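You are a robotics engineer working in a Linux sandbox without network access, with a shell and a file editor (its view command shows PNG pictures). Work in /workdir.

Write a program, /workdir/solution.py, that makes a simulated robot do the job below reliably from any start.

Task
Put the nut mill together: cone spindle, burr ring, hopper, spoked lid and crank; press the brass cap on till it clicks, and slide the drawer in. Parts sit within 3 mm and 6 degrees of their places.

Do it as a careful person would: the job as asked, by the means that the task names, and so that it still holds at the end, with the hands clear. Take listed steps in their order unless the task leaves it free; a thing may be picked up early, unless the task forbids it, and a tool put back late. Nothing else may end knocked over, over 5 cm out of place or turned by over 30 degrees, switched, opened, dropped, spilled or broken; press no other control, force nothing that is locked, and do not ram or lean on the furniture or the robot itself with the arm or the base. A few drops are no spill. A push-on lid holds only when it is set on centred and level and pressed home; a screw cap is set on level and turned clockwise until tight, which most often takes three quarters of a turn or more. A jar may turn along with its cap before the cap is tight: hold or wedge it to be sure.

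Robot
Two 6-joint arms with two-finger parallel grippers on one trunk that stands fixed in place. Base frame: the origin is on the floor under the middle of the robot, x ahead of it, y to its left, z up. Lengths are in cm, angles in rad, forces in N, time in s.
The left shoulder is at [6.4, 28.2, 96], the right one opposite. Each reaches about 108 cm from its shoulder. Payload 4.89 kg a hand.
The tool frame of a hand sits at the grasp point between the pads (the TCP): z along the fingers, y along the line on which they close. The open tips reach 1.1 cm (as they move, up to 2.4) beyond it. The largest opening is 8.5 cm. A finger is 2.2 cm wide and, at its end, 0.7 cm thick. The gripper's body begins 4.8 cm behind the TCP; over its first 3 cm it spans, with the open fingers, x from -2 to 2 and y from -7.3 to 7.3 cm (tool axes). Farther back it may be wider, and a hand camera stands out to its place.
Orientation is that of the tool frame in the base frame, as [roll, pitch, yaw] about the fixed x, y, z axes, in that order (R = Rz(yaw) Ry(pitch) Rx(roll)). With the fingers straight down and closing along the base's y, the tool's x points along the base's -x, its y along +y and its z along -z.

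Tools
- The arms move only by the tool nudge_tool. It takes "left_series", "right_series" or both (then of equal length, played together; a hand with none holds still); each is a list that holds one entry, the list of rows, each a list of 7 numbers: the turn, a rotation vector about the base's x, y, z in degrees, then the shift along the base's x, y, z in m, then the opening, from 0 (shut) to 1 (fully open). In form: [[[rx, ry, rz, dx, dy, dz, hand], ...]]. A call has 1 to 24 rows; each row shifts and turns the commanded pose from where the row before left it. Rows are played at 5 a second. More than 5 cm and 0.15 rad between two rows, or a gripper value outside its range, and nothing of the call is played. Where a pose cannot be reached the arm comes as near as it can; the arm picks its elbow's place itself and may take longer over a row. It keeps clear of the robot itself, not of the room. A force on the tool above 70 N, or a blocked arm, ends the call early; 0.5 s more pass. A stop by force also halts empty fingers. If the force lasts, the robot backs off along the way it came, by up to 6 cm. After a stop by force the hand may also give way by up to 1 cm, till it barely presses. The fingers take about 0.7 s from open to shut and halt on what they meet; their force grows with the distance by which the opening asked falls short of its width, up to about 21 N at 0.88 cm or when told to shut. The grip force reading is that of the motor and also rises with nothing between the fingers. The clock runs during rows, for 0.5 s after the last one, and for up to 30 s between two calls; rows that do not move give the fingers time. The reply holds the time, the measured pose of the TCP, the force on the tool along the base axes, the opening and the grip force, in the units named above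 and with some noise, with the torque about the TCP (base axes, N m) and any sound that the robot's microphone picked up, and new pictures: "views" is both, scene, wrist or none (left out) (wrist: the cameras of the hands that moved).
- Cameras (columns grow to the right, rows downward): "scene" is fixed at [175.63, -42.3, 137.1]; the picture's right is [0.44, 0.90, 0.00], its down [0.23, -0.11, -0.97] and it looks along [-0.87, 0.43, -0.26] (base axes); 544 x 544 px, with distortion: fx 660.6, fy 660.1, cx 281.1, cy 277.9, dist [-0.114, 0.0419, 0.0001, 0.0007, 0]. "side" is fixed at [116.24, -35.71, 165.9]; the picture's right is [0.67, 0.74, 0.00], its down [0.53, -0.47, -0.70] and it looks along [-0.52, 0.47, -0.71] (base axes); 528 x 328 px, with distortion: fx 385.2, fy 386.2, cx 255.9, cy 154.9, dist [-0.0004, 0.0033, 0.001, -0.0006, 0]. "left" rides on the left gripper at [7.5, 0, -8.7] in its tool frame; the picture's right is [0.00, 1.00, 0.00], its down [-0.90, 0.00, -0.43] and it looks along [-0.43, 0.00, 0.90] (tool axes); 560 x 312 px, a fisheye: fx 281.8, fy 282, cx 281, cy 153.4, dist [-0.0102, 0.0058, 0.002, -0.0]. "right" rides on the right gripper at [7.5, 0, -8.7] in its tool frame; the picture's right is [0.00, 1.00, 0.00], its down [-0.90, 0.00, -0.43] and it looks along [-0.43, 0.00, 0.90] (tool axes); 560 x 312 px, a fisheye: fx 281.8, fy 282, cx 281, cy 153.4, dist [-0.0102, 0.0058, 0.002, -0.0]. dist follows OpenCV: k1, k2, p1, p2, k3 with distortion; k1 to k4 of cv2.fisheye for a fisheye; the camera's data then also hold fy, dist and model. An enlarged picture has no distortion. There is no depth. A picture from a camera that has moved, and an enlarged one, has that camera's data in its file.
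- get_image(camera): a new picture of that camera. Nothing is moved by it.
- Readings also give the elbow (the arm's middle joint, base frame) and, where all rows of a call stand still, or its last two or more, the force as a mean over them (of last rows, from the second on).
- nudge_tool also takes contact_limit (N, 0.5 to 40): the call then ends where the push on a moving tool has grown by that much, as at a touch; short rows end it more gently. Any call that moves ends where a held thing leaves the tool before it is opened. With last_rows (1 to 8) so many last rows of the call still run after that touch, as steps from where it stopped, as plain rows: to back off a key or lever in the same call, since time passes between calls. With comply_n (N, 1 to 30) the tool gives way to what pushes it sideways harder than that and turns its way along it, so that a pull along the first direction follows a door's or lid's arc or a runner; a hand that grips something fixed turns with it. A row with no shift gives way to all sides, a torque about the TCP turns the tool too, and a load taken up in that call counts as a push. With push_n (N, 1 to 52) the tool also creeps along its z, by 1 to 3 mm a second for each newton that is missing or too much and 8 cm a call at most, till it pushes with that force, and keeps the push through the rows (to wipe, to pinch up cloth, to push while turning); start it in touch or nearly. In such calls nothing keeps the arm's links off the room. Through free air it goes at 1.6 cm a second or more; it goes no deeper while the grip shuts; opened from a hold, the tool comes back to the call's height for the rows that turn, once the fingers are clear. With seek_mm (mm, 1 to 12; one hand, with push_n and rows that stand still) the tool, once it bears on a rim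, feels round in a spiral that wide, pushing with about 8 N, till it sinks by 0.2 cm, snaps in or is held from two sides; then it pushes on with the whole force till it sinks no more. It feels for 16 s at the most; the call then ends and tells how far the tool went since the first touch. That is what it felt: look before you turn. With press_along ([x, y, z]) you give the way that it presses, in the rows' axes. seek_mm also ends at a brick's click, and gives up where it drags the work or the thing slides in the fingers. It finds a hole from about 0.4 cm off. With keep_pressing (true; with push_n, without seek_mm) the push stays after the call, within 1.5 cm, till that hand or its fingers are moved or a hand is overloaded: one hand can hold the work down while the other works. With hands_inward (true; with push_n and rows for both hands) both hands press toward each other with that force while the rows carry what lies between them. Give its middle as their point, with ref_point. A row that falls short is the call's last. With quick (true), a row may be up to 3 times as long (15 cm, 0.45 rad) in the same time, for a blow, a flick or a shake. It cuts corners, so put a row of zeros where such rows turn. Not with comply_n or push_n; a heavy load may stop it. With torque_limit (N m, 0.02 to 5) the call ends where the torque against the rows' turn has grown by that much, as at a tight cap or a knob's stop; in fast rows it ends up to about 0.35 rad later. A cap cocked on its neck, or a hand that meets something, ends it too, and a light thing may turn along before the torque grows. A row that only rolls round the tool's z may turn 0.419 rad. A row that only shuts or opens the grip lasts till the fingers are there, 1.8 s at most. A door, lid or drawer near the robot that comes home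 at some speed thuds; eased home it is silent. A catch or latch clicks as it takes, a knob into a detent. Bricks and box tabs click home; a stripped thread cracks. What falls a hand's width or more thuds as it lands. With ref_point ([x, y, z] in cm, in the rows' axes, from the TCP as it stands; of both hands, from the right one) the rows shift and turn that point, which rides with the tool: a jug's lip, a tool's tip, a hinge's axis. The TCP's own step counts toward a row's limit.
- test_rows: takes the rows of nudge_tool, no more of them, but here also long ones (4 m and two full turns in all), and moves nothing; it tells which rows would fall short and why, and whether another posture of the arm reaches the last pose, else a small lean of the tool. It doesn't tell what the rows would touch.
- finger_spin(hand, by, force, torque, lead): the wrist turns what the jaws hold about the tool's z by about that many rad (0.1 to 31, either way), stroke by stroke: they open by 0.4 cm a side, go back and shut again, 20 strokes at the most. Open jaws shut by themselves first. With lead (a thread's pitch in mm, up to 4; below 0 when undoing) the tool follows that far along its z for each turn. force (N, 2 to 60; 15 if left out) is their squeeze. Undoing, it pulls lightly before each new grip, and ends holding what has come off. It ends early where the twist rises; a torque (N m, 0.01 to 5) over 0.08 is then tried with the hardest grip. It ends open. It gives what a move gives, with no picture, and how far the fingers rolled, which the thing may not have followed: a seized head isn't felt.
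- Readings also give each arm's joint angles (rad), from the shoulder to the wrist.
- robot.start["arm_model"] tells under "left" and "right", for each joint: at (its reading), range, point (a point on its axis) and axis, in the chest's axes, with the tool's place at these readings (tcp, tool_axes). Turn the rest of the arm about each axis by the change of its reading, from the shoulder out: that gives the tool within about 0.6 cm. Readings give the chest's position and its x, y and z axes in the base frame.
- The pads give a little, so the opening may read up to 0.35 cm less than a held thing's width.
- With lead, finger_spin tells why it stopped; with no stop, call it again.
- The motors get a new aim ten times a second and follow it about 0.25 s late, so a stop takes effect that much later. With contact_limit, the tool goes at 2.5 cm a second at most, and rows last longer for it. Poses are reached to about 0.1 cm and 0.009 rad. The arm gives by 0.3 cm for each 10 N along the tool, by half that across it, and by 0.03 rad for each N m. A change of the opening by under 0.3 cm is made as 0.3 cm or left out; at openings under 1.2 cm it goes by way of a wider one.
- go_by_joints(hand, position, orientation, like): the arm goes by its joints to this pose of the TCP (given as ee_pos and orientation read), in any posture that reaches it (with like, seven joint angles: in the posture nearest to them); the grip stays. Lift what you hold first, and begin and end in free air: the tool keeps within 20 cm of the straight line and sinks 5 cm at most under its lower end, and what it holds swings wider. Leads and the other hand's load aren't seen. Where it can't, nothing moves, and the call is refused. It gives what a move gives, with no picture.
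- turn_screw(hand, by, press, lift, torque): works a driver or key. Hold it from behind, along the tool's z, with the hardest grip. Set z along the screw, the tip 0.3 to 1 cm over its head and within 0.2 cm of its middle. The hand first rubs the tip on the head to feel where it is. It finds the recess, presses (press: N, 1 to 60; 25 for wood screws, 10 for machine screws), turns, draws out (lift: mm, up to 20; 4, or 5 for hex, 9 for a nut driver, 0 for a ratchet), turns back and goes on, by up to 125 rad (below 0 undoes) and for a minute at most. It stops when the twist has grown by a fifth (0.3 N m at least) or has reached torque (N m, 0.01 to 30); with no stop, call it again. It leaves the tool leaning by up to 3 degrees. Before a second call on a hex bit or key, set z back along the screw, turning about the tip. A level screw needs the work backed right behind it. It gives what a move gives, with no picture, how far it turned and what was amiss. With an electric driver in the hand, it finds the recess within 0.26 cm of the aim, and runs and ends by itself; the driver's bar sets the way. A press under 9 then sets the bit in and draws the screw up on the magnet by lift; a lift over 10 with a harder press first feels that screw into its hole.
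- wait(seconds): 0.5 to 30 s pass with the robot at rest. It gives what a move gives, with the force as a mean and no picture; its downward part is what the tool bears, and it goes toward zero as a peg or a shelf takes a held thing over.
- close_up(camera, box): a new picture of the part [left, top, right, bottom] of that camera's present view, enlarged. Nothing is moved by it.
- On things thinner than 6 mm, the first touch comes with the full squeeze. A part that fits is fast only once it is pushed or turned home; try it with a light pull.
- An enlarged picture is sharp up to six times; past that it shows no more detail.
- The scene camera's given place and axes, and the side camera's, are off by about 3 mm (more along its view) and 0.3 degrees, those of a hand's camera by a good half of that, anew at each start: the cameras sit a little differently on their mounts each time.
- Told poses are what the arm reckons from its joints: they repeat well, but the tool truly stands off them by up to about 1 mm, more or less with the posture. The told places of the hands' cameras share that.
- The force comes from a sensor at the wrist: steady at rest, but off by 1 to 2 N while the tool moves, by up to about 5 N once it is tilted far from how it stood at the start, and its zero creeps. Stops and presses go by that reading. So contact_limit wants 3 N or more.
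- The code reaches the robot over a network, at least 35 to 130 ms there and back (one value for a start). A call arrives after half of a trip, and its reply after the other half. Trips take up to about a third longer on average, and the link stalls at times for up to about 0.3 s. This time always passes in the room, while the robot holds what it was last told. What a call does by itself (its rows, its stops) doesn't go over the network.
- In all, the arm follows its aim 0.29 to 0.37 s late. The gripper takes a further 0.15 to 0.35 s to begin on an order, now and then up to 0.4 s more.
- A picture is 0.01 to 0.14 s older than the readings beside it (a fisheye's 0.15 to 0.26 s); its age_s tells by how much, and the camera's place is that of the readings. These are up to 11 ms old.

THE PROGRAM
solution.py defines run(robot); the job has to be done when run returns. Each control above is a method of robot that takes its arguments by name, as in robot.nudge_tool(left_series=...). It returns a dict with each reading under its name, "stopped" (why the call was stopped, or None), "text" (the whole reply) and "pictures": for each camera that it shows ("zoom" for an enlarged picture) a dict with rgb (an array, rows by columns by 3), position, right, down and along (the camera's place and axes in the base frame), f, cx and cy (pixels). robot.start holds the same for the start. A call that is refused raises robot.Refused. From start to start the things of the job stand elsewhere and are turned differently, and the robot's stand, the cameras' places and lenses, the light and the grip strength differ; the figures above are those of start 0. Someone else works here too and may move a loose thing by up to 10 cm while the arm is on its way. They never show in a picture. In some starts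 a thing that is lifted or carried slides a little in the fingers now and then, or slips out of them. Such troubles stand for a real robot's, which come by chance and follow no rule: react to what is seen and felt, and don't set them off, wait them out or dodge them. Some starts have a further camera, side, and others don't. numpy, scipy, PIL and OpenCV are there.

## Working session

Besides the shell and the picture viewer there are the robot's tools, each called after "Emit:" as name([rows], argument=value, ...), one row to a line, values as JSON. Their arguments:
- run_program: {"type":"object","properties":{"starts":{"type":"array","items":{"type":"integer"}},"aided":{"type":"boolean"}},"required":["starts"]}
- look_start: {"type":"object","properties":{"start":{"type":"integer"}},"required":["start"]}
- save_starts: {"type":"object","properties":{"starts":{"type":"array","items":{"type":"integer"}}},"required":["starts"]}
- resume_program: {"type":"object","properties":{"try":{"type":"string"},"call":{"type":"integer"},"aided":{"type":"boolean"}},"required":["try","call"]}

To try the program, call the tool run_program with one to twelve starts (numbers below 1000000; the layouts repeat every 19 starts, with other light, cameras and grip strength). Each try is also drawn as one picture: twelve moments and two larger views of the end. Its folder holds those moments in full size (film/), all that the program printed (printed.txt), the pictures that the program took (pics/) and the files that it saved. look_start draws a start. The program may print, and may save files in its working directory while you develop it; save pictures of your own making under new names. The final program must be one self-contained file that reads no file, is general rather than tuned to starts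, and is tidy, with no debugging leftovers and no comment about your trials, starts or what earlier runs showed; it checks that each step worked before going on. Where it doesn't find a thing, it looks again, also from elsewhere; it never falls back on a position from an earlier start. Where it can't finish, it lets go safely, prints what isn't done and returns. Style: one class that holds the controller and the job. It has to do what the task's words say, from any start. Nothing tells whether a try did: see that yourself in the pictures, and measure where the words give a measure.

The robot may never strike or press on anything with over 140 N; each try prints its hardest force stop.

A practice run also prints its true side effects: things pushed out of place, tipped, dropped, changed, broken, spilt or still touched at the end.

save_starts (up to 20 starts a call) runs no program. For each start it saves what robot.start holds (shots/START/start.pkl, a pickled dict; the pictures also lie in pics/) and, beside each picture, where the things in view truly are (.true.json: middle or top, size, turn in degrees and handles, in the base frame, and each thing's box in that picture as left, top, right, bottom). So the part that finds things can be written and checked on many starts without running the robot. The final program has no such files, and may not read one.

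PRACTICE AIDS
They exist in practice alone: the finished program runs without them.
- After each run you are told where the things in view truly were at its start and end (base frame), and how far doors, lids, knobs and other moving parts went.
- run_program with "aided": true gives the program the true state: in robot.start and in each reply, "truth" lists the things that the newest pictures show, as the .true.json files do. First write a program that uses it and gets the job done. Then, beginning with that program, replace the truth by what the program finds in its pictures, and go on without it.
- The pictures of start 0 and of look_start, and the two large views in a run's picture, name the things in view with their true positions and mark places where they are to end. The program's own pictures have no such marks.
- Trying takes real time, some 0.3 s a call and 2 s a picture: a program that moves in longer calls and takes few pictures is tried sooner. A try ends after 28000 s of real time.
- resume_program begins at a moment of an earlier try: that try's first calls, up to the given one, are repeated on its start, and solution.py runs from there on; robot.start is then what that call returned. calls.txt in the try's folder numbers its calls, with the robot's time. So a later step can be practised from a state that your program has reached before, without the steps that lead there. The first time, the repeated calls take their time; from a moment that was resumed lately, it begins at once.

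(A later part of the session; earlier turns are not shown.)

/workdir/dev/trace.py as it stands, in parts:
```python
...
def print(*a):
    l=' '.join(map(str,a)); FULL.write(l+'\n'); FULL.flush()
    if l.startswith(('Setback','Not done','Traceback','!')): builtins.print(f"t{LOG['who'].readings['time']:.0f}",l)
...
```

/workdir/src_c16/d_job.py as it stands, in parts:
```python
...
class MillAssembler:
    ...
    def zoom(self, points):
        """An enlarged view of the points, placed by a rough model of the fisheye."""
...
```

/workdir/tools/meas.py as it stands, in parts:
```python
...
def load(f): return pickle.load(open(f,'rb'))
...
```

Emit:
run_program(starts=[204,205,206,207,208,209,210,211,212])

```text
start 204: the program ran to its end; ended at 686 s after 342 calls; force stops 0; side effects: none; picture: runs/049_start204/film.png
truly, at the start (base frame, cm): nut mill case middle [71.3, -6.5, 94.2], turned -105.0 degrees; cone spindle middle [84.3, 10.4, 97.1], turned -108.0 degrees; burr ring middle [58.0, -9.8, 91.2], turned -65.0 degrees; hopper middle [77.9, -28.7, 92.7], turned 19.0 degrees; spoked lid middle [62.9, -29.0, 91.3], turned 93.0 degrees; crank middle [87.4, 20.2, 92.0], turned 166.0 degrees; mill drawer middle [66.8, 17.9, 92.2], turned -70.0 degrees; brass cap middle [74.8, 29.5, 90.9], turned 113.0 degrees
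truly, at the end (base frame, cm): nut mill case middle [71.3, -6.5, 94.2], turned -105.0 degrees; cone spindle middle [71.3, -6.6, 101.7], turned -105.0 degrees; burr ring middle [71.3, -6.6, 98.5], turned -105.0 degrees; hopper middle [71.2, -6.6, 101.2], turned 21.0 degrees; spoked lid middle [71.3, -6.6, 104.6], turned 92.0 degrees; crank middle [70.2, -10.7, 107.8], turned -105.0 degrees; mill drawer middle [68.8, -5.9, 93.2], turned -105.0 degrees; brass cap middle [71.2, -6.7, 108.3], turned 111.0 degrees
truly, parts that move: hanging ring turns from -80 (shut) to 80 (open) degrees: -0 at the start, -0 to -0 on the way, -0 at the end; kitchen scale tare button slides from 0 (shut) to 2 (open) mm: -0 at the start, -0 to -0 on the way, -0 at the end
Setback: the lid slipped out of the fingers.

start 205: the program ran to its end; ended at 560 s after 284 calls; force stops 0; side effects: none; picture: runs/049_start205/film.png
truly, at the start (base frame, cm): nut mill case middle [64.7, -2.8, 94.2], turned 164.0 degrees; cone spindle middle [75.9, 15.2, 97.1], turned -97.0 degrees; burr ring middle [52.6, -30.4, 91.2], turned 103.0 degrees; hopper middle [73.3, -17.7, 92.7], turned -91.0 degrees; spoked lid middle [63.7, -31.2, 91.3], turned -18.0 degrees; crank middle [60.4, 10.2, 92.0], turned -16.0 degrees; mill drawer middle [63.0, 29.9, 92.2], turned 63.0 degrees; brass cap middle [60.5, 18.2, 90.9], turned 169.0 degrees
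truly, at the end (base frame, cm): nut mill case middle [64.8, -2.9, 94.2], turned -176.0 degrees; cone spindle middle [64.8, -2.9, 101.7], turned -85.0 degrees; burr ring middle [64.7, -2.9, 98.5], turned -176.0 degrees; hopper middle [64.7, -2.8, 101.2], turned -86.0 degrees; spoked lid middle [64.8, -2.9, 104.6], turned -11.0 degrees; crank middle [69.0, -2.5, 107.8], turned 6.0 degrees; mill drawer middle [64.7, -0.4, 93.2], turned -176.0 degrees; brass cap middle [64.9, -2.9, 108.3], turned 159.0 degrees
truly, parts that move: hanging ring turns from -80 (shut) to 80 (open) degrees: -0 at the start, -0 to -0 on the way, -0 at the end; kitchen scale tare button slides from 0 (shut) to 2 (open) mm: -0 at the start, -0 to -0 on the way, -0 at the end

start 206: the program ran to its end; ended at 540 s after 271 calls; force stops 0; side effects: none; picture: runs/049_start206/film.png
truly, at the start (base frame, cm): nut mill case middle [87.7, 17.7, 94.2], turned -86.0 degrees; cone spindle middle [93.7, 33.5, 97.1], turned -111.0 degrees; burr ring middle [72.0, 10.5, 91.2], turned 97.0 degrees; hopper middle [89.1, 2.0, 92.7], turned -93.0 degrees; spoked lid middle [75.4, -9.6, 91.3], turned -157.0 degrees; crank middle [73.5, 52.0, 92.0], turned -124.0 degrees; mill drawer middle [78.4, 37.4, 92.2], turned -72.0 degrees; brass cap middle [72.6, 20.7, 90.9], turned 49.0 degrees
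truly, at the end (base frame, cm): nut mill case middle [87.7, 17.7, 94.2], turned -86.0 degrees; cone spindle middle [87.8, 17.6, 101.7], turned -86.0 degrees; burr ring middle [87.8, 17.7, 98.5], turned 94.0 degrees; hopper middle [87.8, 17.7, 101.2], turned -91.0 degrees; spoked lid middle [87.7, 17.7, 104.6], turned -167.0 degrees; crank middle [88.0, 13.4, 107.8], turned -87.0 degrees; mill drawer middle [85.2, 17.6, 93.2], turned -86.0 degrees; brass cap middle [87.8, 17.5, 108.3], turned 51.0 degrees
truly, parts that move: kitchen scale tare button slides from 0 (shut) to 2 (open) mm: -0 at the start, -0 to -0 on the way, -0 at the end

start 207: the program ran to its end; ended at 666 s after 356 calls; force stops 0; side effects: none; picture: runs/049_start207/film.png
truly, at the start (base frame, cm): nut mill case middle [77.9, 17.6, 94.2], turned 170.0 degrees; cone spindle middle [83.4, 31.5, 97.1], turned -86.0 degrees; burr ring middle [80.0, -10.5, 91.2], turned 169.0 degrees; hopper middle [74.5, 2.0, 92.7], turned -91.0 degrees; spoked lid middle [60.6, -6.6, 91.3], turned -46.0 degrees; crank middle [77.1, 44.5, 92.0], turned 152.0 degrees; mill drawer middle [62.2, 27.0, 92.2], turned 176.0 degrees; brass cap middle [64.9, 45.1, 90.9], turned -56.0 degrees
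truly, at the end (base frame, cm): nut mill case middle [75.5, 17.7, 94.2], turned -171.0 degrees; cone spindle middle [75.5, 17.7, 101.7], turned -81.0 degrees; burr ring middle [75.5, 17.8, 98.5], turned -170.0 degrees; hopper middle [75.5, 17.8, 101.2], turned -92.0 degrees; spoked lid middle [75.5, 17.8, 104.6], turned -51.0 degrees; crank middle [71.4, 17.1, 107.8], turned -171.0 degrees; mill drawer middle [75.1, 20.3, 93.2], turned -171.0 degrees; brass cap middle [75.5, 17.7, 108.3], turned -62.0 degrees
truly, parts that move: kitchen scale tare button slides from 0 (shut) to 2 (open) mm: -0 at the start, -0 to -0 on the way, -0 at the end
Setback: the drawer slipped out of the fingers.

start 208: the program ran to its end; ended at 525 s after 270 calls; force stops 0; side effects: none; picture: runs/049_start208/film.png
truly, at the start (base frame, cm): nut mill case middle [68.3, -3.3, 94.2], turned -68.0 degrees; cone spindle middle [68.0, 17.3, 97.1], turned -73.0 degrees; burr ring middle [53.7, -6.3, 91.2], turned -29.0 degrees; hopper middle [72.2, -26.2, 92.7], turned -148.0 degrees; spoked lid middle [57.1, -27.4, 91.3], turned 28.0 degrees; crank middle [63.2, 26.8, 92.0], turned -7.0 degrees; mill drawer middle [55.3, 14.9, 92.2], turned -17.0 degrees; brass cap middle [78.7, 10.8, 90.9], turned -95.0 degrees
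truly, at the end (base frame, cm): nut mill case middle [68.3, -3.3, 94.2], turned -68.0 degrees; cone spindle middle [68.3, -3.3, 101.7], turned -70.0 degrees; burr ring middle [68.3, -3.3, 98.5], turned -68.0 degrees; hopper middle [68.3, -3.4, 101.2], turned -157.0 degrees; spoked lid middle [68.3, -3.3, 104.6], turned 24.0 degrees; crank middle [69.8, -7.3, 107.8], turned -70.0 degrees; mill drawer middle [65.9, -4.2, 93.2], turned -68.0 degrees; brass cap middle [68.3, -3.4, 108.3], turned -105.0 degrees
truly, parts that move: hanging ring turns from -80 (shut) to 80 (open) degrees: -0 at the start, -0 to -0 on the way, -0 at the end; kitchen scale tare button slides from 0 (shut) to 2 (open) mm: -0 at the start, -0 to -0 on the way, -0 at the end

start 209: the program ran to its end; ended at 574 s after 286 calls; force stops 0; side effects: none; picture: runs/049_start209/film.png
truly, at the start (base frame, cm): nut mill case middle [77.4, 12.2, 94.2], turned 154.0 degrees; cone spindle middle [80.7, 29.7, 97.1], turned -103.0 degrees; burr ring middle [85.3, -11.2, 91.2], turned 180.0 degrees; hopper middle [71.7, -3.0, 92.7], turned -90.0 degrees; spoked lid middle [70.2, -16.5, 91.3], turned 57.0 degrees; crank middle [71.1, 29.6, 92.0], turned 109.0 degrees; mill drawer middle [74.5, 49.8, 92.2], turned 117.0 degrees; brass cap middle [91.2, 15.6, 90.9], turned 156.0 degrees
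truly, at the end (base frame, cm): nut mill case middle [77.7, 12.2, 94.2], turned -146.0 degrees; cone spindle middle [77.6, 12.2, 101.7], turned -146.0 degrees; burr ring middle [77.7, 12.2, 98.5], turned -146.0 degrees; hopper middle [77.7, 12.2, 101.2], turned -84.0 degrees; spoked lid middle [77.6, 12.2, 104.6], turned 62.0 degrees; crank middle [74.1, 9.9, 107.8], turned -146.0 degrees; mill drawer middle [76.2, 14.4, 93.2], turned -146.0 degrees; brass cap middle [77.6, 12.2, 108.3], turned 163.0 degrees
truly, parts that move: kitchen scale tare button slides from 0 (shut) to 2 (open) mm: -0 at the start, -0 to -0 on the way, -0 at the end

start 210: the program ran to its end; ended at 703 s after 335 calls; force stops 0; side effects: none; picture: runs/049_start210/film.png
truly, at the start (base frame, cm): nut mill case middle [80.0, 14.3, 94.2], turned -84.0 degrees; cone spindle middle [82.6, 30.9, 97.1], turned -104.0 degrees; burr ring middle [66.4, 19.2, 91.2], turned 50.0 degrees; hopper middle [79.7, -3.1, 92.7], turned 77.0 degrees; spoked lid middle [73.0, -18.1, 91.3], turned -28.0 degrees; crank middle [68.5, 33.0, 92.0], turned 77.0 degrees; mill drawer middle [75.3, 51.5, 92.2], turned 61.0 degrees; brass cap middle [76.5, 37.8, 90.9], turned -138.0 degrees
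truly, at the end (base frame, cm): nut mill case middle [80.0, 14.3, 94.2], turned -84.0 degrees; cone spindle middle [80.0, 14.3, 101.7], turned -85.0 degrees; burr ring middle [80.0, 14.3, 98.5], turned 96.0 degrees; hopper middle [80.0, 14.3, 101.2], turned 82.0 degrees; spoked lid middle [80.0, 14.3, 104.6], turned -23.0 degrees; crank middle [79.6, 18.5, 107.8], turned 95.0 degrees; mill drawer middle [77.5, 14.0, 93.2], turned -84.0 degrees; brass cap middle [80.0, 14.4, 108.3], turned -149.0 degrees
truly, parts that move: hanging ring turns from -80 (shut) to 80 (open) degrees: -0 at the start, -0 to -0 on the way, -0 at the end; kitchen scale tare button slides from 0 (shut) to 2 (open) mm: -0 at the start, -0 to -0 on the way, -0 at the end
Setback: the hopper is not where it was.

start 211: the program ran to its end; ended at 512 s after 268 calls; force stops 0; side effects: none; picture: runs/049_start211/film.png
truly, at the start (base frame, cm): nut mill case middle [76.1, 8.0, 94.2], turned -74.0 degrees; cone spindle middle [84.2, 21.7, 97.1], turned -89.0 degrees; burr ring middle [63.0, -1.8, 91.2], turned -87.0 degrees; hopper middle [83.9, -9.5, 92.7], turned -81.0 degrees; spoked lid middle [69.1, -23.5, 91.3], turned 138.0 degrees; crank middle [91.4, 29.1, 92.0], turned 180.0 degrees; mill drawer middle [70.9, 27.0, 92.2], turned -87.0 degrees; brass cap middle [93.4, 18.1, 90.9], turned 118.0 degrees
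truly, at the end (base frame, cm): nut mill case middle [76.1, 8.0, 94.2], turned -74.0 degrees; cone spindle middle [76.1, 8.0, 101.7], turned -73.0 degrees; burr ring middle [76.2, 8.0, 98.5], turned -74.0 degrees; hopper middle [76.2, 8.1, 101.2], turned -82.0 degrees; spoked lid middle [76.2, 8.0, 104.6], turned 136.0 degrees; crank middle [74.9, 12.1, 107.8], turned 107.0 degrees; mill drawer middle [73.7, 7.2, 93.2], turned -74.0 degrees; brass cap middle [76.1, 8.1, 108.3], turned 120.0 degrees
truly, parts that move: kitchen scale tare button slides from 0 (shut) to 2 (open) mm: -0 at the start, -0 to -0 on the way, -0 at the end

start 212: the program ran to its end; ended at 548 s after 283 calls; force stops 0; side effects: none; picture: runs/049_start212/film.png
truly, at the start (base frame, cm): nut mill case middle [78.4, 19.8, 94.2], turned 173.0 degrees; cone spindle middle [78.6, 33.4, 97.1], turned -107.0 degrees; burr ring middle [67.1, 35.1, 91.2], turned 63.0 degrees; hopper middle [80.0, 3.7, 92.7], turned -61.0 degrees; spoked lid middle [78.0, -12.5, 91.3], turned 2.0 degrees; crank middle [98.3, 33.2, 92.0], turned -68.0 degrees; mill drawer middle [71.0, 46.8, 92.2], turned 86.0 degrees; brass cap middle [62.8, 9.5, 90.9], turned -71.0 degrees; spindle block middle [78.6, 33.4, 90.9], turned -107.0 degrees
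truly, at the end (base frame, cm): nut mill case middle [75.9, 20.0, 94.2], turned -137.0 degrees; cone spindle middle [75.9, 20.0, 101.7], turned -141.0 degrees; burr ring middle [75.9, 20.1, 98.5], turned 43.0 degrees; hopper middle [75.9, 20.1, 101.2], turned -62.0 degrees; spoked lid middle [75.9, 20.1, 104.6], turned -3.0 degrees; crank middle [72.6, 17.4, 107.8], turned -141.0 degrees; mill drawer middle [74.2, 22.0, 93.2], turned -137.0 degrees; brass cap middle [75.8, 20.0, 108.3], turned -75.0 degrees
truly, parts that move: kitchen scale tare button slides from 0 (shut) to 2 (open) mm: -0 at the start, -0 to -0 on the way, -0 at the end
```

Emit:
run_program(starts=[213,214,215,216,217,218,219,220,221])

```text
start 213: the program ran to its end; ended at 534 s after 265 calls; force stops 0; side effects: none; picture: runs/050_start213/film.png
truly, at the start (base frame, cm): nut mill case middle [73.7, 7.1, 94.2], turned -82.0 degrees; cone spindle middle [75.3, 24.3, 97.1], turned -113.0 degrees; burr ring middle [60.0, 1.7, 91.2], turned -17.0 degrees; hopper middle [76.3, -11.4, 92.7], turned 35.0 degrees; spoked lid middle [60.7, -10.8, 91.3], turned 77.0 degrees; crank middle [64.9, 43.4, 92.0], turned -77.0 degrees; mill drawer middle [61.1, 24.2, 92.2], turned -172.0 degrees; brass cap middle [86.6, 15.1, 90.9], turned 16.0 degrees
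truly, at the end (base frame, cm): nut mill case middle [73.7, 7.1, 94.2], turned -82.0 degrees; cone spindle middle [73.7, 7.0, 101.7], turned -82.0 degrees; burr ring middle [73.7, 7.1, 98.5], turned -82.0 degrees; hopper middle [73.7, 7.0, 101.2], turned 40.0 degrees; spoked lid middle [73.7, 7.1, 104.6], turned 89.0 degrees; crank middle [74.3, 2.9, 107.8], turned -81.0 degrees; mill drawer middle [71.2, 6.7, 93.2], turned -82.0 degrees; brass cap middle [73.7, 6.9, 108.3], turned 11.0 degrees
truly, parts that move: kitchen scale tare button slides from 0 (shut) to 2 (open) mm: -0 at the start, -0 to -0 on the way, -0 at the end

start 214: the program ran to its end; ended at 912 s after 415 calls; force stops 0; side effects: none; picture: runs/050_start214/film.png
truly, at the start (base frame, cm): nut mill case middle [69.3, 6.2, 94.2], turned -98.0 degrees; cone spindle middle [75.8, 24.8, 97.1], turned -116.0 degrees; burr ring middle [55.6, -4.4, 91.2], turned -62.0 degrees; hopper middle [74.0, -8.4, 92.7], turned -94.0 degrees; spoked lid middle [59.1, -18.2, 91.3], turned -79.0 degrees; crank middle [64.0, 37.6, 92.0], turned -125.0 degrees; mill drawer middle [61.7, 24.8, 92.2], turned 103.0 degrees; brass cap middle [59.0, 9.1, 90.9], turned -111.0 degrees; spindle block middle [75.8, 24.8, 90.9], turned -116.0 degrees; teaspoon middle [83.5, -17.0, 90.7], turned -82.0 degrees
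truly, at the end (base frame, cm): nut mill case middle [69.3, 6.2, 94.2], turned -98.0 degrees; cone spindle middle [69.3, 6.2, 101.7], turned -100.0 degrees; burr ring middle [69.3, 6.2, 98.5], turned -98.0 degrees; hopper middle [69.3, 6.2, 101.2], turned -86.0 degrees; spoked lid middle [69.2, 6.2, 104.6], turned -80.0 degrees; crank middle [68.6, 2.0, 107.8], turned -99.0 degrees; mill drawer middle [66.8, 6.5, 93.2], turned -98.0 degrees; brass cap middle [69.3, 6.1, 108.3], turned -105.0 degrees
truly, parts that move: hanging ring turns from -80 (shut) to 80 (open) degrees: -0 at the start, -0 to -0 on the way, -0 at the end; kitchen scale tare button slides from 0 (shut) to 2 (open) mm: -0 at the start, -0 to -0 on the way, -0 at the end
Setback: the lid slipped out of the fingers.
Setback: the crank slipped out of the fingers.

start 215: the program ran to its end; ended at 576 s after 283 calls; force stops 0; side effects: none; picture: runs/050_start215/film.png
truly, at the start (base frame, cm): nut mill case middle [82.5, 4.7, 94.2], turned -89.0 degrees; cone spindle middle [83.7, 23.7, 97.1], turned -76.0 degrees; burr ring middle [70.3, -4.0, 91.2], turned 49.0 degrees; hopper middle [87.9, -16.2, 92.7], turned 84.0 degrees; spoked lid middle [73.5, -19.3, 91.3], turned -147.0 degrees; crank middle [78.3, 41.3, 92.0], turned -93.0 degrees; mill drawer middle [70.9, 24.3, 92.2], turned 23.0 degrees; brass cap middle [93.0, 6.9, 90.9], turned 21.0 degrees; spindle block middle [83.7, 23.7, 90.9], turned -76.0 degrees
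truly, at the end (base frame, cm): nut mill case middle [82.5, 0.6, 94.2], turned -88.0 degrees; cone spindle middle [82.4, 0.6, 101.7], turned -87.0 degrees; burr ring middle [82.4, 0.6, 98.5], turned 92.0 degrees; hopper middle [82.4, 0.6, 101.2], turned 86.0 degrees; spoked lid middle [82.4, 0.6, 104.6], turned -147.0 degrees; crank middle [82.6, -3.6, 107.8], turned -87.0 degrees; mill drawer middle [79.9, 0.5, 93.2], turned -88.0 degrees; brass cap middle [82.4, 0.5, 108.3], turned 9.0 degrees
truly, parts that move: kitchen scale tare button slides from 0 (shut) to 2 (open) mm: -0 at the start, -0 to -0 on the way, -0 at the end

start 216: the program ran to its end; ended at 709 s after 336 calls; force stops 0; side effects: none; picture: runs/050_start216/film.png
truly, at the start (base frame, cm): nut mill case middle [78.9, 14.5, 94.2], turned -93.0 degrees; cone spindle middle [79.6, 31.3, 97.1], turned -127.0 degrees; burr ring middle [65.6, 5.6, 91.2], turned -63.0 degrees; hopper middle [78.6, -1.9, 92.7], turned -156.0 degrees; spoked lid middle [65.4, -15.7, 91.3], turned 100.0 degrees; crank middle [90.5, 18.8, 92.0], turned -88.0 degrees; mill drawer middle [64.5, 19.3, 92.2], turned -9.0 degrees; brass cap middle [76.5, 38.9, 90.9], turned -51.0 degrees; spindle block middle [79.6, 31.3, 90.9], turned -127.0 degrees
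truly, at the end (base frame, cm): nut mill case middle [78.9, 14.5, 94.2], turned -93.0 degrees; cone spindle middle [78.9, 14.5, 101.7], turned -94.0 degrees; burr ring middle [78.9, 14.5, 98.5], turned -93.0 degrees; hopper middle [79.0, 14.4, 101.2], turned -161.0 degrees; spoked lid middle [78.9, 14.5, 104.6], turned 107.0 degrees; crank middle [78.7, 10.3, 107.8], turned -94.0 degrees; mill drawer middle [76.4, 14.6, 93.2], turned -93.0 degrees; brass cap middle [78.9, 14.4, 108.3], turned -55.0 degrees
truly, parts that move: kitchen scale tare button slides from 0 (shut) to 2 (open) mm: -0 at the start, -0 to -0 on the way, -0 at the end
Setback: the lid is not where it was.

start 217: the program ran to its end; ended at 870 s after 425 calls; force stops 0; side effects: none; picture: runs/050_start217/film.png
truly, at the start (base frame, cm): nut mill case middle [75.7, -3.6, 94.2], turned 93.0 degrees; cone spindle middle [80.5, 15.8, 97.1], turned -61.0 degrees; burr ring middle [61.8, -1.5, 91.2], turned 138.0 degrees; hopper middle [77.8, -21.8, 92.7], turned -17.0 degrees; spoked lid middle [64.1, -18.4, 91.3], turned 170.0 degrees; crank middle [67.1, 25.3, 92.0], turned 124.0 degrees; mill drawer middle [66.2, 11.2, 92.2], turned 97.0 degrees; brass cap middle [59.7, 34.4, 90.9], turned -179.0 degrees
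truly, at the end (base frame, cm): nut mill case middle [75.7, -3.4, 94.2], turned -157.0 degrees; cone spindle middle [75.7, -3.4, 101.7], turned -67.0 degrees; burr ring middle [75.8, -3.4, 98.5], turned -157.0 degrees; hopper middle [75.7, -3.4, 101.2], turned -11.0 degrees; spoked lid middle [75.7, -3.4, 104.6], turned 172.0 degrees; crank middle [71.8, -5.0, 107.8], turned -158.0 degrees; mill drawer middle [74.8, -1.1, 93.2], turned -157.0 degrees; brass cap middle [75.6, -3.4, 108.3], turned 174.0 degrees
truly, parts that move: kitchen scale tare button slides from 0 (shut) to 2 (open) mm: -0 at the start, -0 to -0 on the way, -0 at the end; hanging ring turns from -80 (shut) to 80 (open) degrees: -0 at the start, -0 to -0 on the way, -0 at the end
Setback: the drawer slipped out of the fingers.
Setback: the drawer slipped out of the fingers.

start 218: the program ran to its end; ended at 558 s after 269 calls; force stops 0; side effects: none; picture: runs/050_start218/film.png
truly, at the start (base frame, cm): nut mill case middle [64.0, 2.0, 94.2], turned -90.0 degrees; cone spindle middle [70.0, 15.7, 97.1], turned -125.0 degrees; burr ring middle [47.1, -0.5, 91.2], turned 124.0 degrees; hopper middle [59.7, -11.7, 92.7], turned -166.0 degrees; spoked lid middle [52.8, -26.5, 91.3], turned 95.0 degrees; crank middle [63.5, 31.9, 92.0], turned 58.0 degrees; mill drawer middle [54.2, 16.8, 92.2], turned -88.0 degrees; brass cap middle [50.4, 30.1, 90.9], turned -65.0 degrees; spindle block middle [70.0, 15.7, 90.9], turned -125.0 degrees
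truly, at the end (base frame, cm): nut mill case middle [64.0, 2.0, 94.2], turned -90.0 degrees; cone spindle middle [64.0, 2.0, 101.7], turned -91.0 degrees; burr ring middle [64.0, 2.0, 98.5], turned 90.0 degrees; hopper middle [64.0, 2.0, 101.2], turned -167.0 degrees; spoked lid middle [64.0, 2.0, 104.6], turned 88.0 degrees; crank middle [64.1, 6.3, 107.8], turned 90.0 degrees; mill drawer middle [61.5, 2.0, 93.2], turned -90.0 degrees; brass cap middle [64.0, 2.1, 108.3], turned -66.0 degrees
truly, parts that move: hanging ring turns from -80 (shut) to 80 (open) degrees: -0 at the start, -0 to -0 on the way, -0 at the end; kitchen scale tare button slides from 0 (shut) to 2 (open) mm: -0 at the start, -0 to -0 on the way, -0 at the end

start 219: the program ran to its end; ended at 542 s after 271 calls; force stops 0; side effects: none; picture: runs/050_start219/film.png
truly, at the start (base frame, cm): nut mill case middle [67.1, 12.3, 94.2], turned -109.0 degrees; cone spindle middle [72.8, 27.4, 97.1], turned -82.0 degrees; burr ring middle [53.1, 11.5, 91.2], turned -126.0 degrees; hopper middle [62.7, -3.2, 92.7], turned -84.0 degrees; spoked lid middle [60.8, -18.0, 91.3], turned 82.0 degrees; crank middle [59.5, 47.7, 92.0], turned -95.0 degrees; mill drawer middle [57.6, 29.9, 92.2], turned -102.0 degrees; brass cap middle [49.2, 45.9, 90.9], turned 134.0 degrees; spindle block middle [72.8, 27.4, 90.9], turned -82.0 degrees
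truly, at the end (base frame, cm): nut mill case middle [67.1, 12.3, 94.2], turned -109.0 degrees; cone spindle middle [67.1, 12.3, 101.7], turned -110.0 degrees; burr ring middle [67.1, 12.4, 98.5], turned -109.0 degrees; hopper middle [67.0, 12.4, 101.2], turned -87.0 degrees; spoked lid middle [67.1, 12.4, 104.6], turned 85.0 degrees; crank middle [65.6, 8.4, 107.8], turned -110.0 degrees; mill drawer middle [64.7, 13.3, 93.2], turned -109.0 degrees; brass cap middle [67.0, 12.3, 108.3], turned 130.0 degrees
truly, parts that move: kitchen scale tare button slides from 0 (shut) to 2 (open) mm: -0 at the start, -0 to -0 on the way, -0 at the end

start 220: the program ran to its end; ended at 562 s after 269 calls; force stops 0; side effects: none; picture: runs/050_start220/film.png
truly, at the start (base frame, cm): nut mill case middle [60.4, -3.0, 94.2], turned 172.0 degrees; cone spindle middle [77.8, 7.6, 97.1], turned -92.0 degrees; burr ring middle [75.9, -6.2, 91.2], turned -103.0 degrees; hopper middle [71.8, -22.8, 92.7], turned -62.0 degrees; spoked lid middle [55.2, -22.6, 91.3], turned -40.0 degrees; crank middle [68.8, 27.6, 92.0], turned 30.0 degrees; mill drawer middle [59.6, 12.4, 92.2], turned -81.0 degrees; brass cap middle [63.3, 35.5, 90.9], turned 74.0 degrees; spindle block middle [77.8, 7.6, 90.9], turned -92.0 degrees
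truly, at the end (base frame, cm): nut mill case middle [60.4, -3.0, 94.2], turned 172.0 degrees; cone spindle middle [60.4, -3.0, 101.7], turned -99.0 degrees; burr ring middle [60.4, -2.9, 98.5], turned 172.0 degrees; hopper middle [60.4, -2.9, 101.2], turned -71.0 degrees; spoked lid middle [60.4, -3.0, 104.6], turned -40.0 degrees; crank middle [64.6, -3.6, 107.8], turned -9.0 degrees; mill drawer middle [60.8, -0.5, 93.2], turned 172.0 degrees; brass cap middle [60.5, -3.0, 108.3], turned 65.0 degrees
truly, parts that move: hanging ring turns from -80 (shut) to 80 (open) degrees: -0 at the start, -0 to -0 on the way, -0 at the end; kitchen scale tare button slides from 0 (shut) to 2 (open) mm: -0 at the start, -0 to -0 on the way, -0 at the end

start 221: the program ran to its end; ended at 1532 s after 717 calls; force stops 0; side effects: none; picture: runs/050_start221/film.png
truly, at the start (base frame, cm): nut mill case middle [69.7, 6.5, 94.2], turned -54.0 degrees; cone spindle middle [84.6, 14.3, 97.1], turned -102.0 degrees; burr ring middle [64.9, -10.0, 91.2], turned -147.0 degrees; hopper middle [83.1, -15.5, 92.7], turned 93.0 degrees; spoked lid middle [70.8, -21.0, 91.3], turned 87.0 degrees; crank middle [78.1, 25.7, 92.0], turned -159.0 degrees; mill drawer middle [66.2, 24.0, 92.2], turned -1.0 degrees; brass cap middle [85.3, 35.9, 90.9], turned -102.0 degrees; spindle block middle [84.6, 14.3, 90.9], turned -102.0 degrees
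truly, at the end (base frame, cm): nut mill case middle [69.8, 6.2, 94.2], turned -50.0 degrees; cone spindle middle [69.6, 6.2, 101.7], turned -171.0 degrees; burr ring middle [69.7, 6.2, 98.5], turned 129.0 degrees; hopper middle [69.7, 6.3, 101.2], turned 102.0 degrees; spoked lid middle [69.6, 6.3, 104.6], turned 115.0 degrees; crank middle [65.4, 5.6, 107.8], turned -171.0 degrees; mill drawer middle [67.9, 4.5, 93.2], turned -50.0 degrees; brass cap middle [69.5, 6.2, 108.3], turned -109.0 degrees
truly, parts that move: hanging ring turns from -80 (shut) to 80 (open) degrees: -0 at the start, -0 to -0 on the way, -0 at the end; kitchen scale tare button slides from 0 (shut) to 2 (open) mm: -0 at the start, -0 to -0 on the way, -0 at the end
Setback: the lid slipped out of the fingers.
Setback: the lid slipped out of the fingers.
Setback: the drawer slipped out of the fingers.
Setback: the arm was stopped on its way.
Setback: the arm was stopped on its way.
Setback: the arm was stopped on its way.
```

View /workdir/runs/050_start221/film.png

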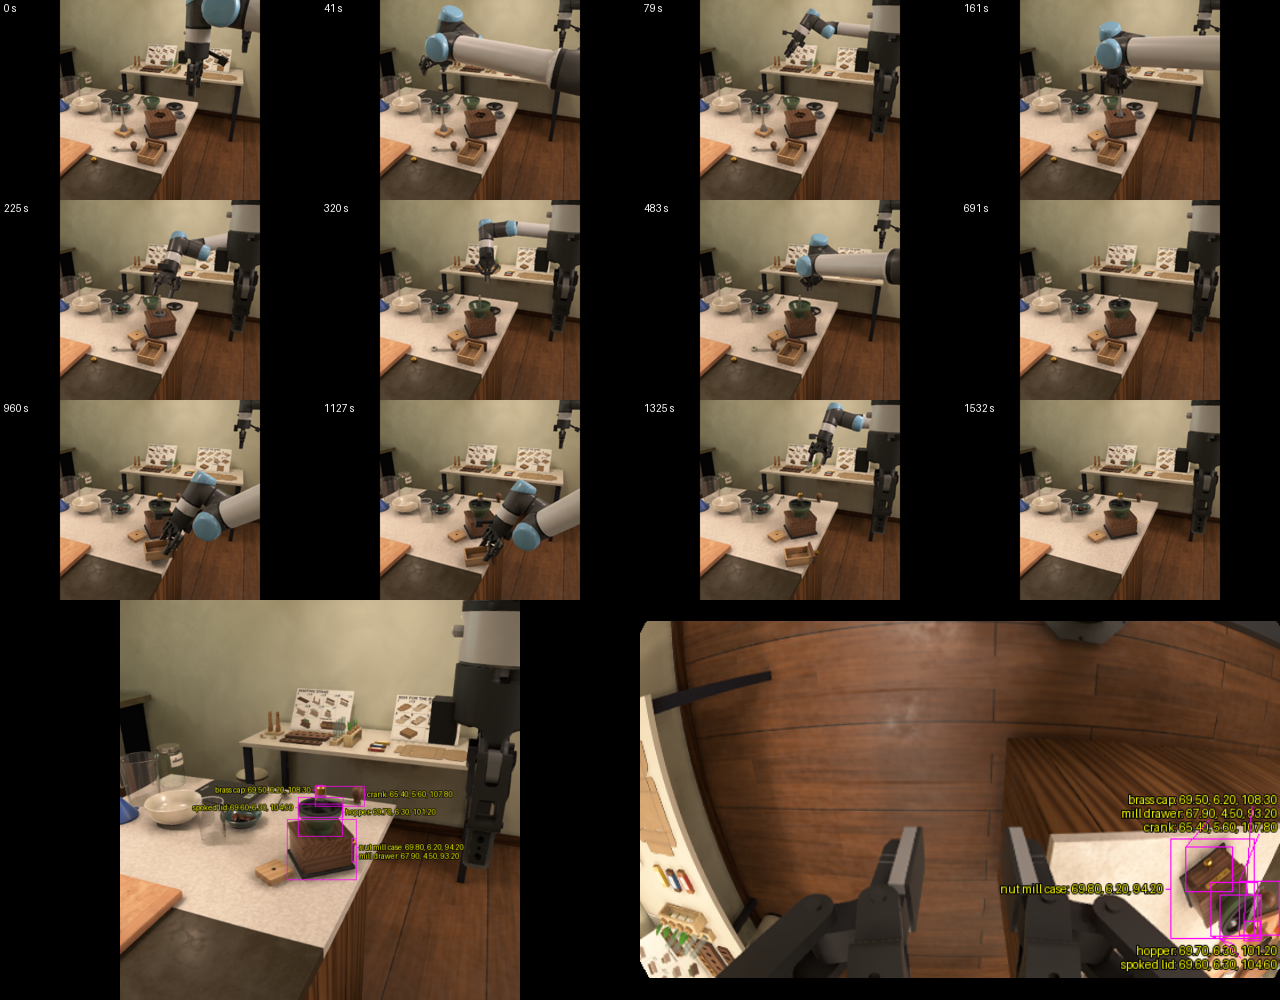

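```bash
cd /workdir; ls runs/050_start221 runs/050_start221/film; cat runs/050_start221/printed.txt; python3 - <<'E'
import json,glob,numpy as np
np.set_printoptions(precision=1,suppress=True)
fs=sorted(glob.glob('/workdir/runs/050_start221/pics/*.json'))
print(len(fs), open(fs[-1]).read()[:600])
E
sed -n '425,435p' runs/050_start221/calls.txt
```

```text
runs/050_start221:
calls.txt
film
film.png
pics
printed.txt
solution.py

runs/050_start221/film:
00_0s.png
01_41s.png
02_79s.png
03_161s.png
04_225s.png
05_320s.png
06_483s.png
07_691s.png
08_960s.png
09_1127s.png
10_1325s.png
11_1532s.png
Setback: the lid slipped out of the fingers.
Setback: the lid slipped out of the fingers.
Setback: the drawer slipped out of the fingers.
Setback: the arm was stopped on its way.
Setback: the arm was stopped on its way.
Setback: the arm was stopped on its way.
266 {"position": [60.66, -1.88, 112.49], "right": [0.6536, -0.7568, 0.0048], "down": [-0.7348, -0.636, -0.2356], "along": [0.1814, 0.1504, -0.9719], "f": 828.2, "cx": 285.4, "cy": 521.1, "age_s": 0.238}
425 875.7 s nudge_tool
426 875.7 s close_up
427 877.8 s nudge_tool
428 877.9 s close_up
429 879.9 s nudge_tool
430 880.0 s close_up
431 882.2 s nudge_tool
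432 882.3 s close_up
433 884.6 s nudge_tool
434 884.6 s close_up
435 910.9 s nudge_tool
```

```bash
cd /workdir; python3 - <<'E'
import json,glob,re,numpy as np
np.set_printoptions(precision=1,suppress=True)
calls=[l.split() for l in open('runs/050_start221/calls.txt') if l[0].isdigit()]
fs=sorted(glob.glob('runs/050_start221/pics/*zoom.json'))
cu=[(i,c) for i,c in enumerate(calls) if c[3]=='close_up']
print(len(fs),len(cu),fs[0],fs[-1])
last=None
for f,(i,c) in zip(fs,cu):
    t=float(c[1]); d=json.load(open(f))
    if t>640 and d['position'][2]<129: print(f.split('/')[-1][:3],c[0],t,np.array(d['position']),np.round(d['along'],2),'f',round(d['f']), 'prev', [x[1] for x in calls[(last or i)+1:i]][-7:])
    last=i
E
```

```text
262 262 runs/050_start221/pics/005_zoom.json runs/050_start221/pics/772_zoom.json
336 296 641.7 [ 72.4 -16.6 108. ] [-0.  0. -1.] f 621 prev ['637.9', '640.0', '641.7']
339 299 651.0 [ 70.6   6.  124.5] [-0.  0. -1.] f 621 prev ['647.7', '651.0']
340 300 653.8 [ 70.6   6.  124.5] [-0.  0. -1.] f 1637 prev []
352 311 678.7 [ 70.6   5.7 125.4] [-0.  0. -1.] f 859 prev ['658.9', '664.4', '669.9', '672.4', '674.3', '676.6', '678.7']
353 312 679.1 [ 70.6   5.7 125.4] [-0.  0. -1.] f 957 prev []
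354 313 679.8 [ 70.6   5.7 125.4] [-0.  0. -1.] f 1637 prev []
360 318 698.0 [ 84.3  28.2 111. ] [-0. -0. -1.] f 938 prev ['689.2', '691.5', '697.0', '698.0']
364 322 703.3 [ 84.3  28.2 104. ] [-0. -0. -1.] f 865 prev ['700.6', '701.9', '703.2']
368 326 708.2 [ 84.4  28.2 107. ] [-0. -0. -1.] f 876 prev ['704.4', '706.5', '708.2']
370 328 712.2 [ 70.4   6.5 123.5] [-0.  0. -1.] f 870 prev ['712.1']
371 329 712.5 [ 70.5   6.5 123.5] [-0.  0. -1.] f 1642 prev []
382 339 731.6 [ 70.7   6.5 127. ] [-0.  0. -1.] f 821 prev ['716.5', '717.6', '723.1', '725.3', '727.2', '729.5', '731.6']
383 340 732.0 [ 70.7   6.5 127. ] [-0.  0. -1.] f 931 prev []
387 344 746.0 [ 87.1  33.9 111.1] [-0.  0. -1.] f 1616 prev ['734.9', '740.7', '746.0']
391 348 751.5 [ 87.2  34.  104. ] [-0.  0. -1.] f 1586 prev ['748.7', '750.0', '751.5']
395 352 756.4 [ 87.   34.  107.1] [-0.  0. -1.] f 1586 prev ['752.6', '754.6', '756.4']
397 354 760.9 [ 70.    5.9 123.6] [ 0.  0. -1.] f 1584 prev ['760.9']
398 355 761.2 [ 70.    6.  123.6] [ 0.  0. -1.] f 1637 prev []
407 363 773.6 [ 71.    4.5 121.5] [ 0. -0. -1.] f 1586 prev ['763.2', '764.1', '765.0', '766.1', '769.8', '772.1', '773.6']
408 364 773.9 [ 71.    4.5 121.5] [ 0. -0. -1.] f 850 prev []
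413 369 783.2 [ 70.4   5.8 128.5] [-0.  0. -1.] f 1110 prev ['776.9', '778.8', '781.1', '783.2']
414 370 783.7 [ 70.4   5.8 128.5] [-0.  0. -1.] f 1637 prev []
418 374 794.1 [ 66.3  25.  111.8] [ 0.   0.1 -1. ] f 753 prev ['786.1', '791.6', '794.0']
422 378 799.2 [ 66.3  25.1 104.9] [ 0.   0.1 -1. ] f 449 prev ['796.6', '797.9', '799.2']
426 382 804.3 [ 66.3  25.3 107.9] [ 0.   0.1 -1. ] f 451 prev ['800.4', '802.5', '804.2']
483 436 910.9 [ 55.6  29.  110. ] [ 0.3 -0.2 -0.9] f 577 prev ['910.9']
485 438 913.9 [ 67.6  22.1 110.1] [-0.4  0.2 -0.9] f 552 prev ['913.9']
487 440 916.0 [ 65.2  31.5 110. ] [-0.  0. -1.] f 475 prev ['915.9']
491 444 939.2 [ 62.6  25.9 111.9] [ 0.1  0.1 -1. ] f 762 prev ['929.0', '934.5', '939.2']
495 448 944.7 [ 62.7  26.  104.8] [ 0.1  0.1 -1. ] f 447 prev ['941.9', '943.4', '944.7']
499 452 949.7 [ 62.8  26.1 107.8] [ 0.1  0.  -1. ] f 449 prev ['945.9', '948.0', '949.7']
504 456 959.8 [ 62.8  26.2 107.9] [ 0.1  0.  -1. ] f 447 prev ['954.7', '956.9', '959.7']
563 513 1070.0 [ 67.6  22.1 110.2] [-0.4  0.2 -0.9] f 552 prev ['1070.0']
565 515 1073.0 [ 55.6  29.1 110.2] [ 0.3 -0.2 -0.9] f 577 prev ['1072.9']
567 517 1075.3 [ 65.2  31.7 110.1] [-0.  0. -1.] f 478 prev ['1075.3']
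571 521 1100.0 [ 62.6  26.1 112. ] [ 0.1  0.  -1. ] f 761 prev ['1089.8', '1095.3', '1100.0']
575 525 1105.5 [ 62.7  26.  104.9] [ 0.1  0.  -1. ] f 449 prev ['1102.7', '1104.2', '1105.5']
579 529 1110.3 [ 62.7  26.1 107.9] [ 0.1  0.  -1. ] f 451 prev ['1106.7', '1108.5', '1110.2']
583 533 1120.7 [ 62.8  26.1 108. ] [ 0.1  0.  -1. ] f 451 prev ['1115.5', '1117.8', '1120.7']
642 590 1234.6 [ 67.7  22.  110.1] [-0.4  0.2 -0.9] f 552 prev ['1234.5']
644 592 1237.8 [ 55.7  29.1 110.2] [ 0.2 -0.2 -0.9] f 543 prev ['1237.8']
646 594 1240.7 [ 65.2  31.5 110.1] [-0.  0. -1.] f 455 prev ['1240.6']
651 598 1268.1 [ 62.7  25.9 112. ] [ 0.1  0.1 -1. ] f 761 prev ['1258.3', '1263.8', '1268.1']
655 602 1273.9 [ 62.7  25.9 104.8] [ 0.1  0.1 -1. ] f 447 prev ['1270.8', '1272.3', '1273.8']
659 606 1278.8 [ 62.8  26.  107.8] [ 0.1  0.1 -1. ] f 451 prev ['1275.0', '1277.1', '1278.8']
665 612 1292.8 [ 62.8  26.1 108. ] [ 0.1  0.1 -1. ] f 451 prev ['1284.3', '1286.6', '1288.2', '1291.1', '1292.8']
723 668 1405.8 [ 67.7  22.1 110.1] [-0.4  0.2 -0.9] f 553 prev ['1405.8']
725 670 1409.0 [ 55.7  29.1 110.2] [ 0.3 -0.2 -0.9] f 577 prev ['1408.9']
727 672 1411.3 [ 65.2  31.7 110.1] [-0.  0. -1.] f 479 prev ['1411.3']
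732 677 1441.8 [ 62.8  25.8 111.9] [ 0.1  0.1 -1. ] f 756 prev ['1431.2', '1432.7', '1438.7', '1441.8']
736 681 1447.5 [ 62.9  26.  104.9] [ 0.1  0.  -1. ] f 449 prev ['1444.4', '1445.9', '1447.4']
740 685 1452.4 [ 62.8  26.  107.9] [ 0.1  0.  -1. ] f 451 prev ['1448.6', '1450.7', '1452.4']
745 690 1471.8 [ 58.9  -2.9 109.1] [ 0.1  0.1 -1. ] f 451 prev ['1459.2', '1464.7', '1470.2', '1471.7']
746 691 1472.2 [ 58.9  -2.9 109.1] [ 0.1  0.1 -1. ] f 474 prev []
759 703 1498.7 [ 58.5  -3.5 113.4] [ 0.1  0.1 -1. ] f 838 prev ['1482.8', '1488.5', '1490.3', '1492.8', '1495.1', '1497.3', '1498.6']
763 707 1504.4 [ 57.7  -4.3 105.5] [ 0.2  0.1 -1. ] f 532 prev ['1501.7', '1503.0', '1504.3']
771 715 1525.8 [ 60.6  -1.9 112.5] [ 0.2  0.1 -1. ] f 558 prev ['1505.6', '1511.1', '1516.6', '1519.9', '1521.2', '1523.5', '1525.8']
772 716 1526.3 [ 60.7  -1.9 112.5] [ 0.2  0.1 -1. ] f 828 prev []
```

```bash
cd /workdir/runs/050_start221; python3 - <<'E'
import cv2,numpy as np
ims=[cv2.resize(cv2.imread(f'pics/{n}_zoom.png'),(420,420)) for n in (491,499,504,583,665,740)]
f=[cv2.imread('film/'+n) for n in ('07_691s.png','08_960s.png','10_1325s.png')]
f=[cv2.resize(i[200:500,100:400],(420,420)) for i in f]
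cv2.imwrite('/tmp/v.png',np.vstack([np.hstack(ims[:3]),np.hstack(ims[3:]),np.hstack(f)]))
E
```

```text
(no output)
```

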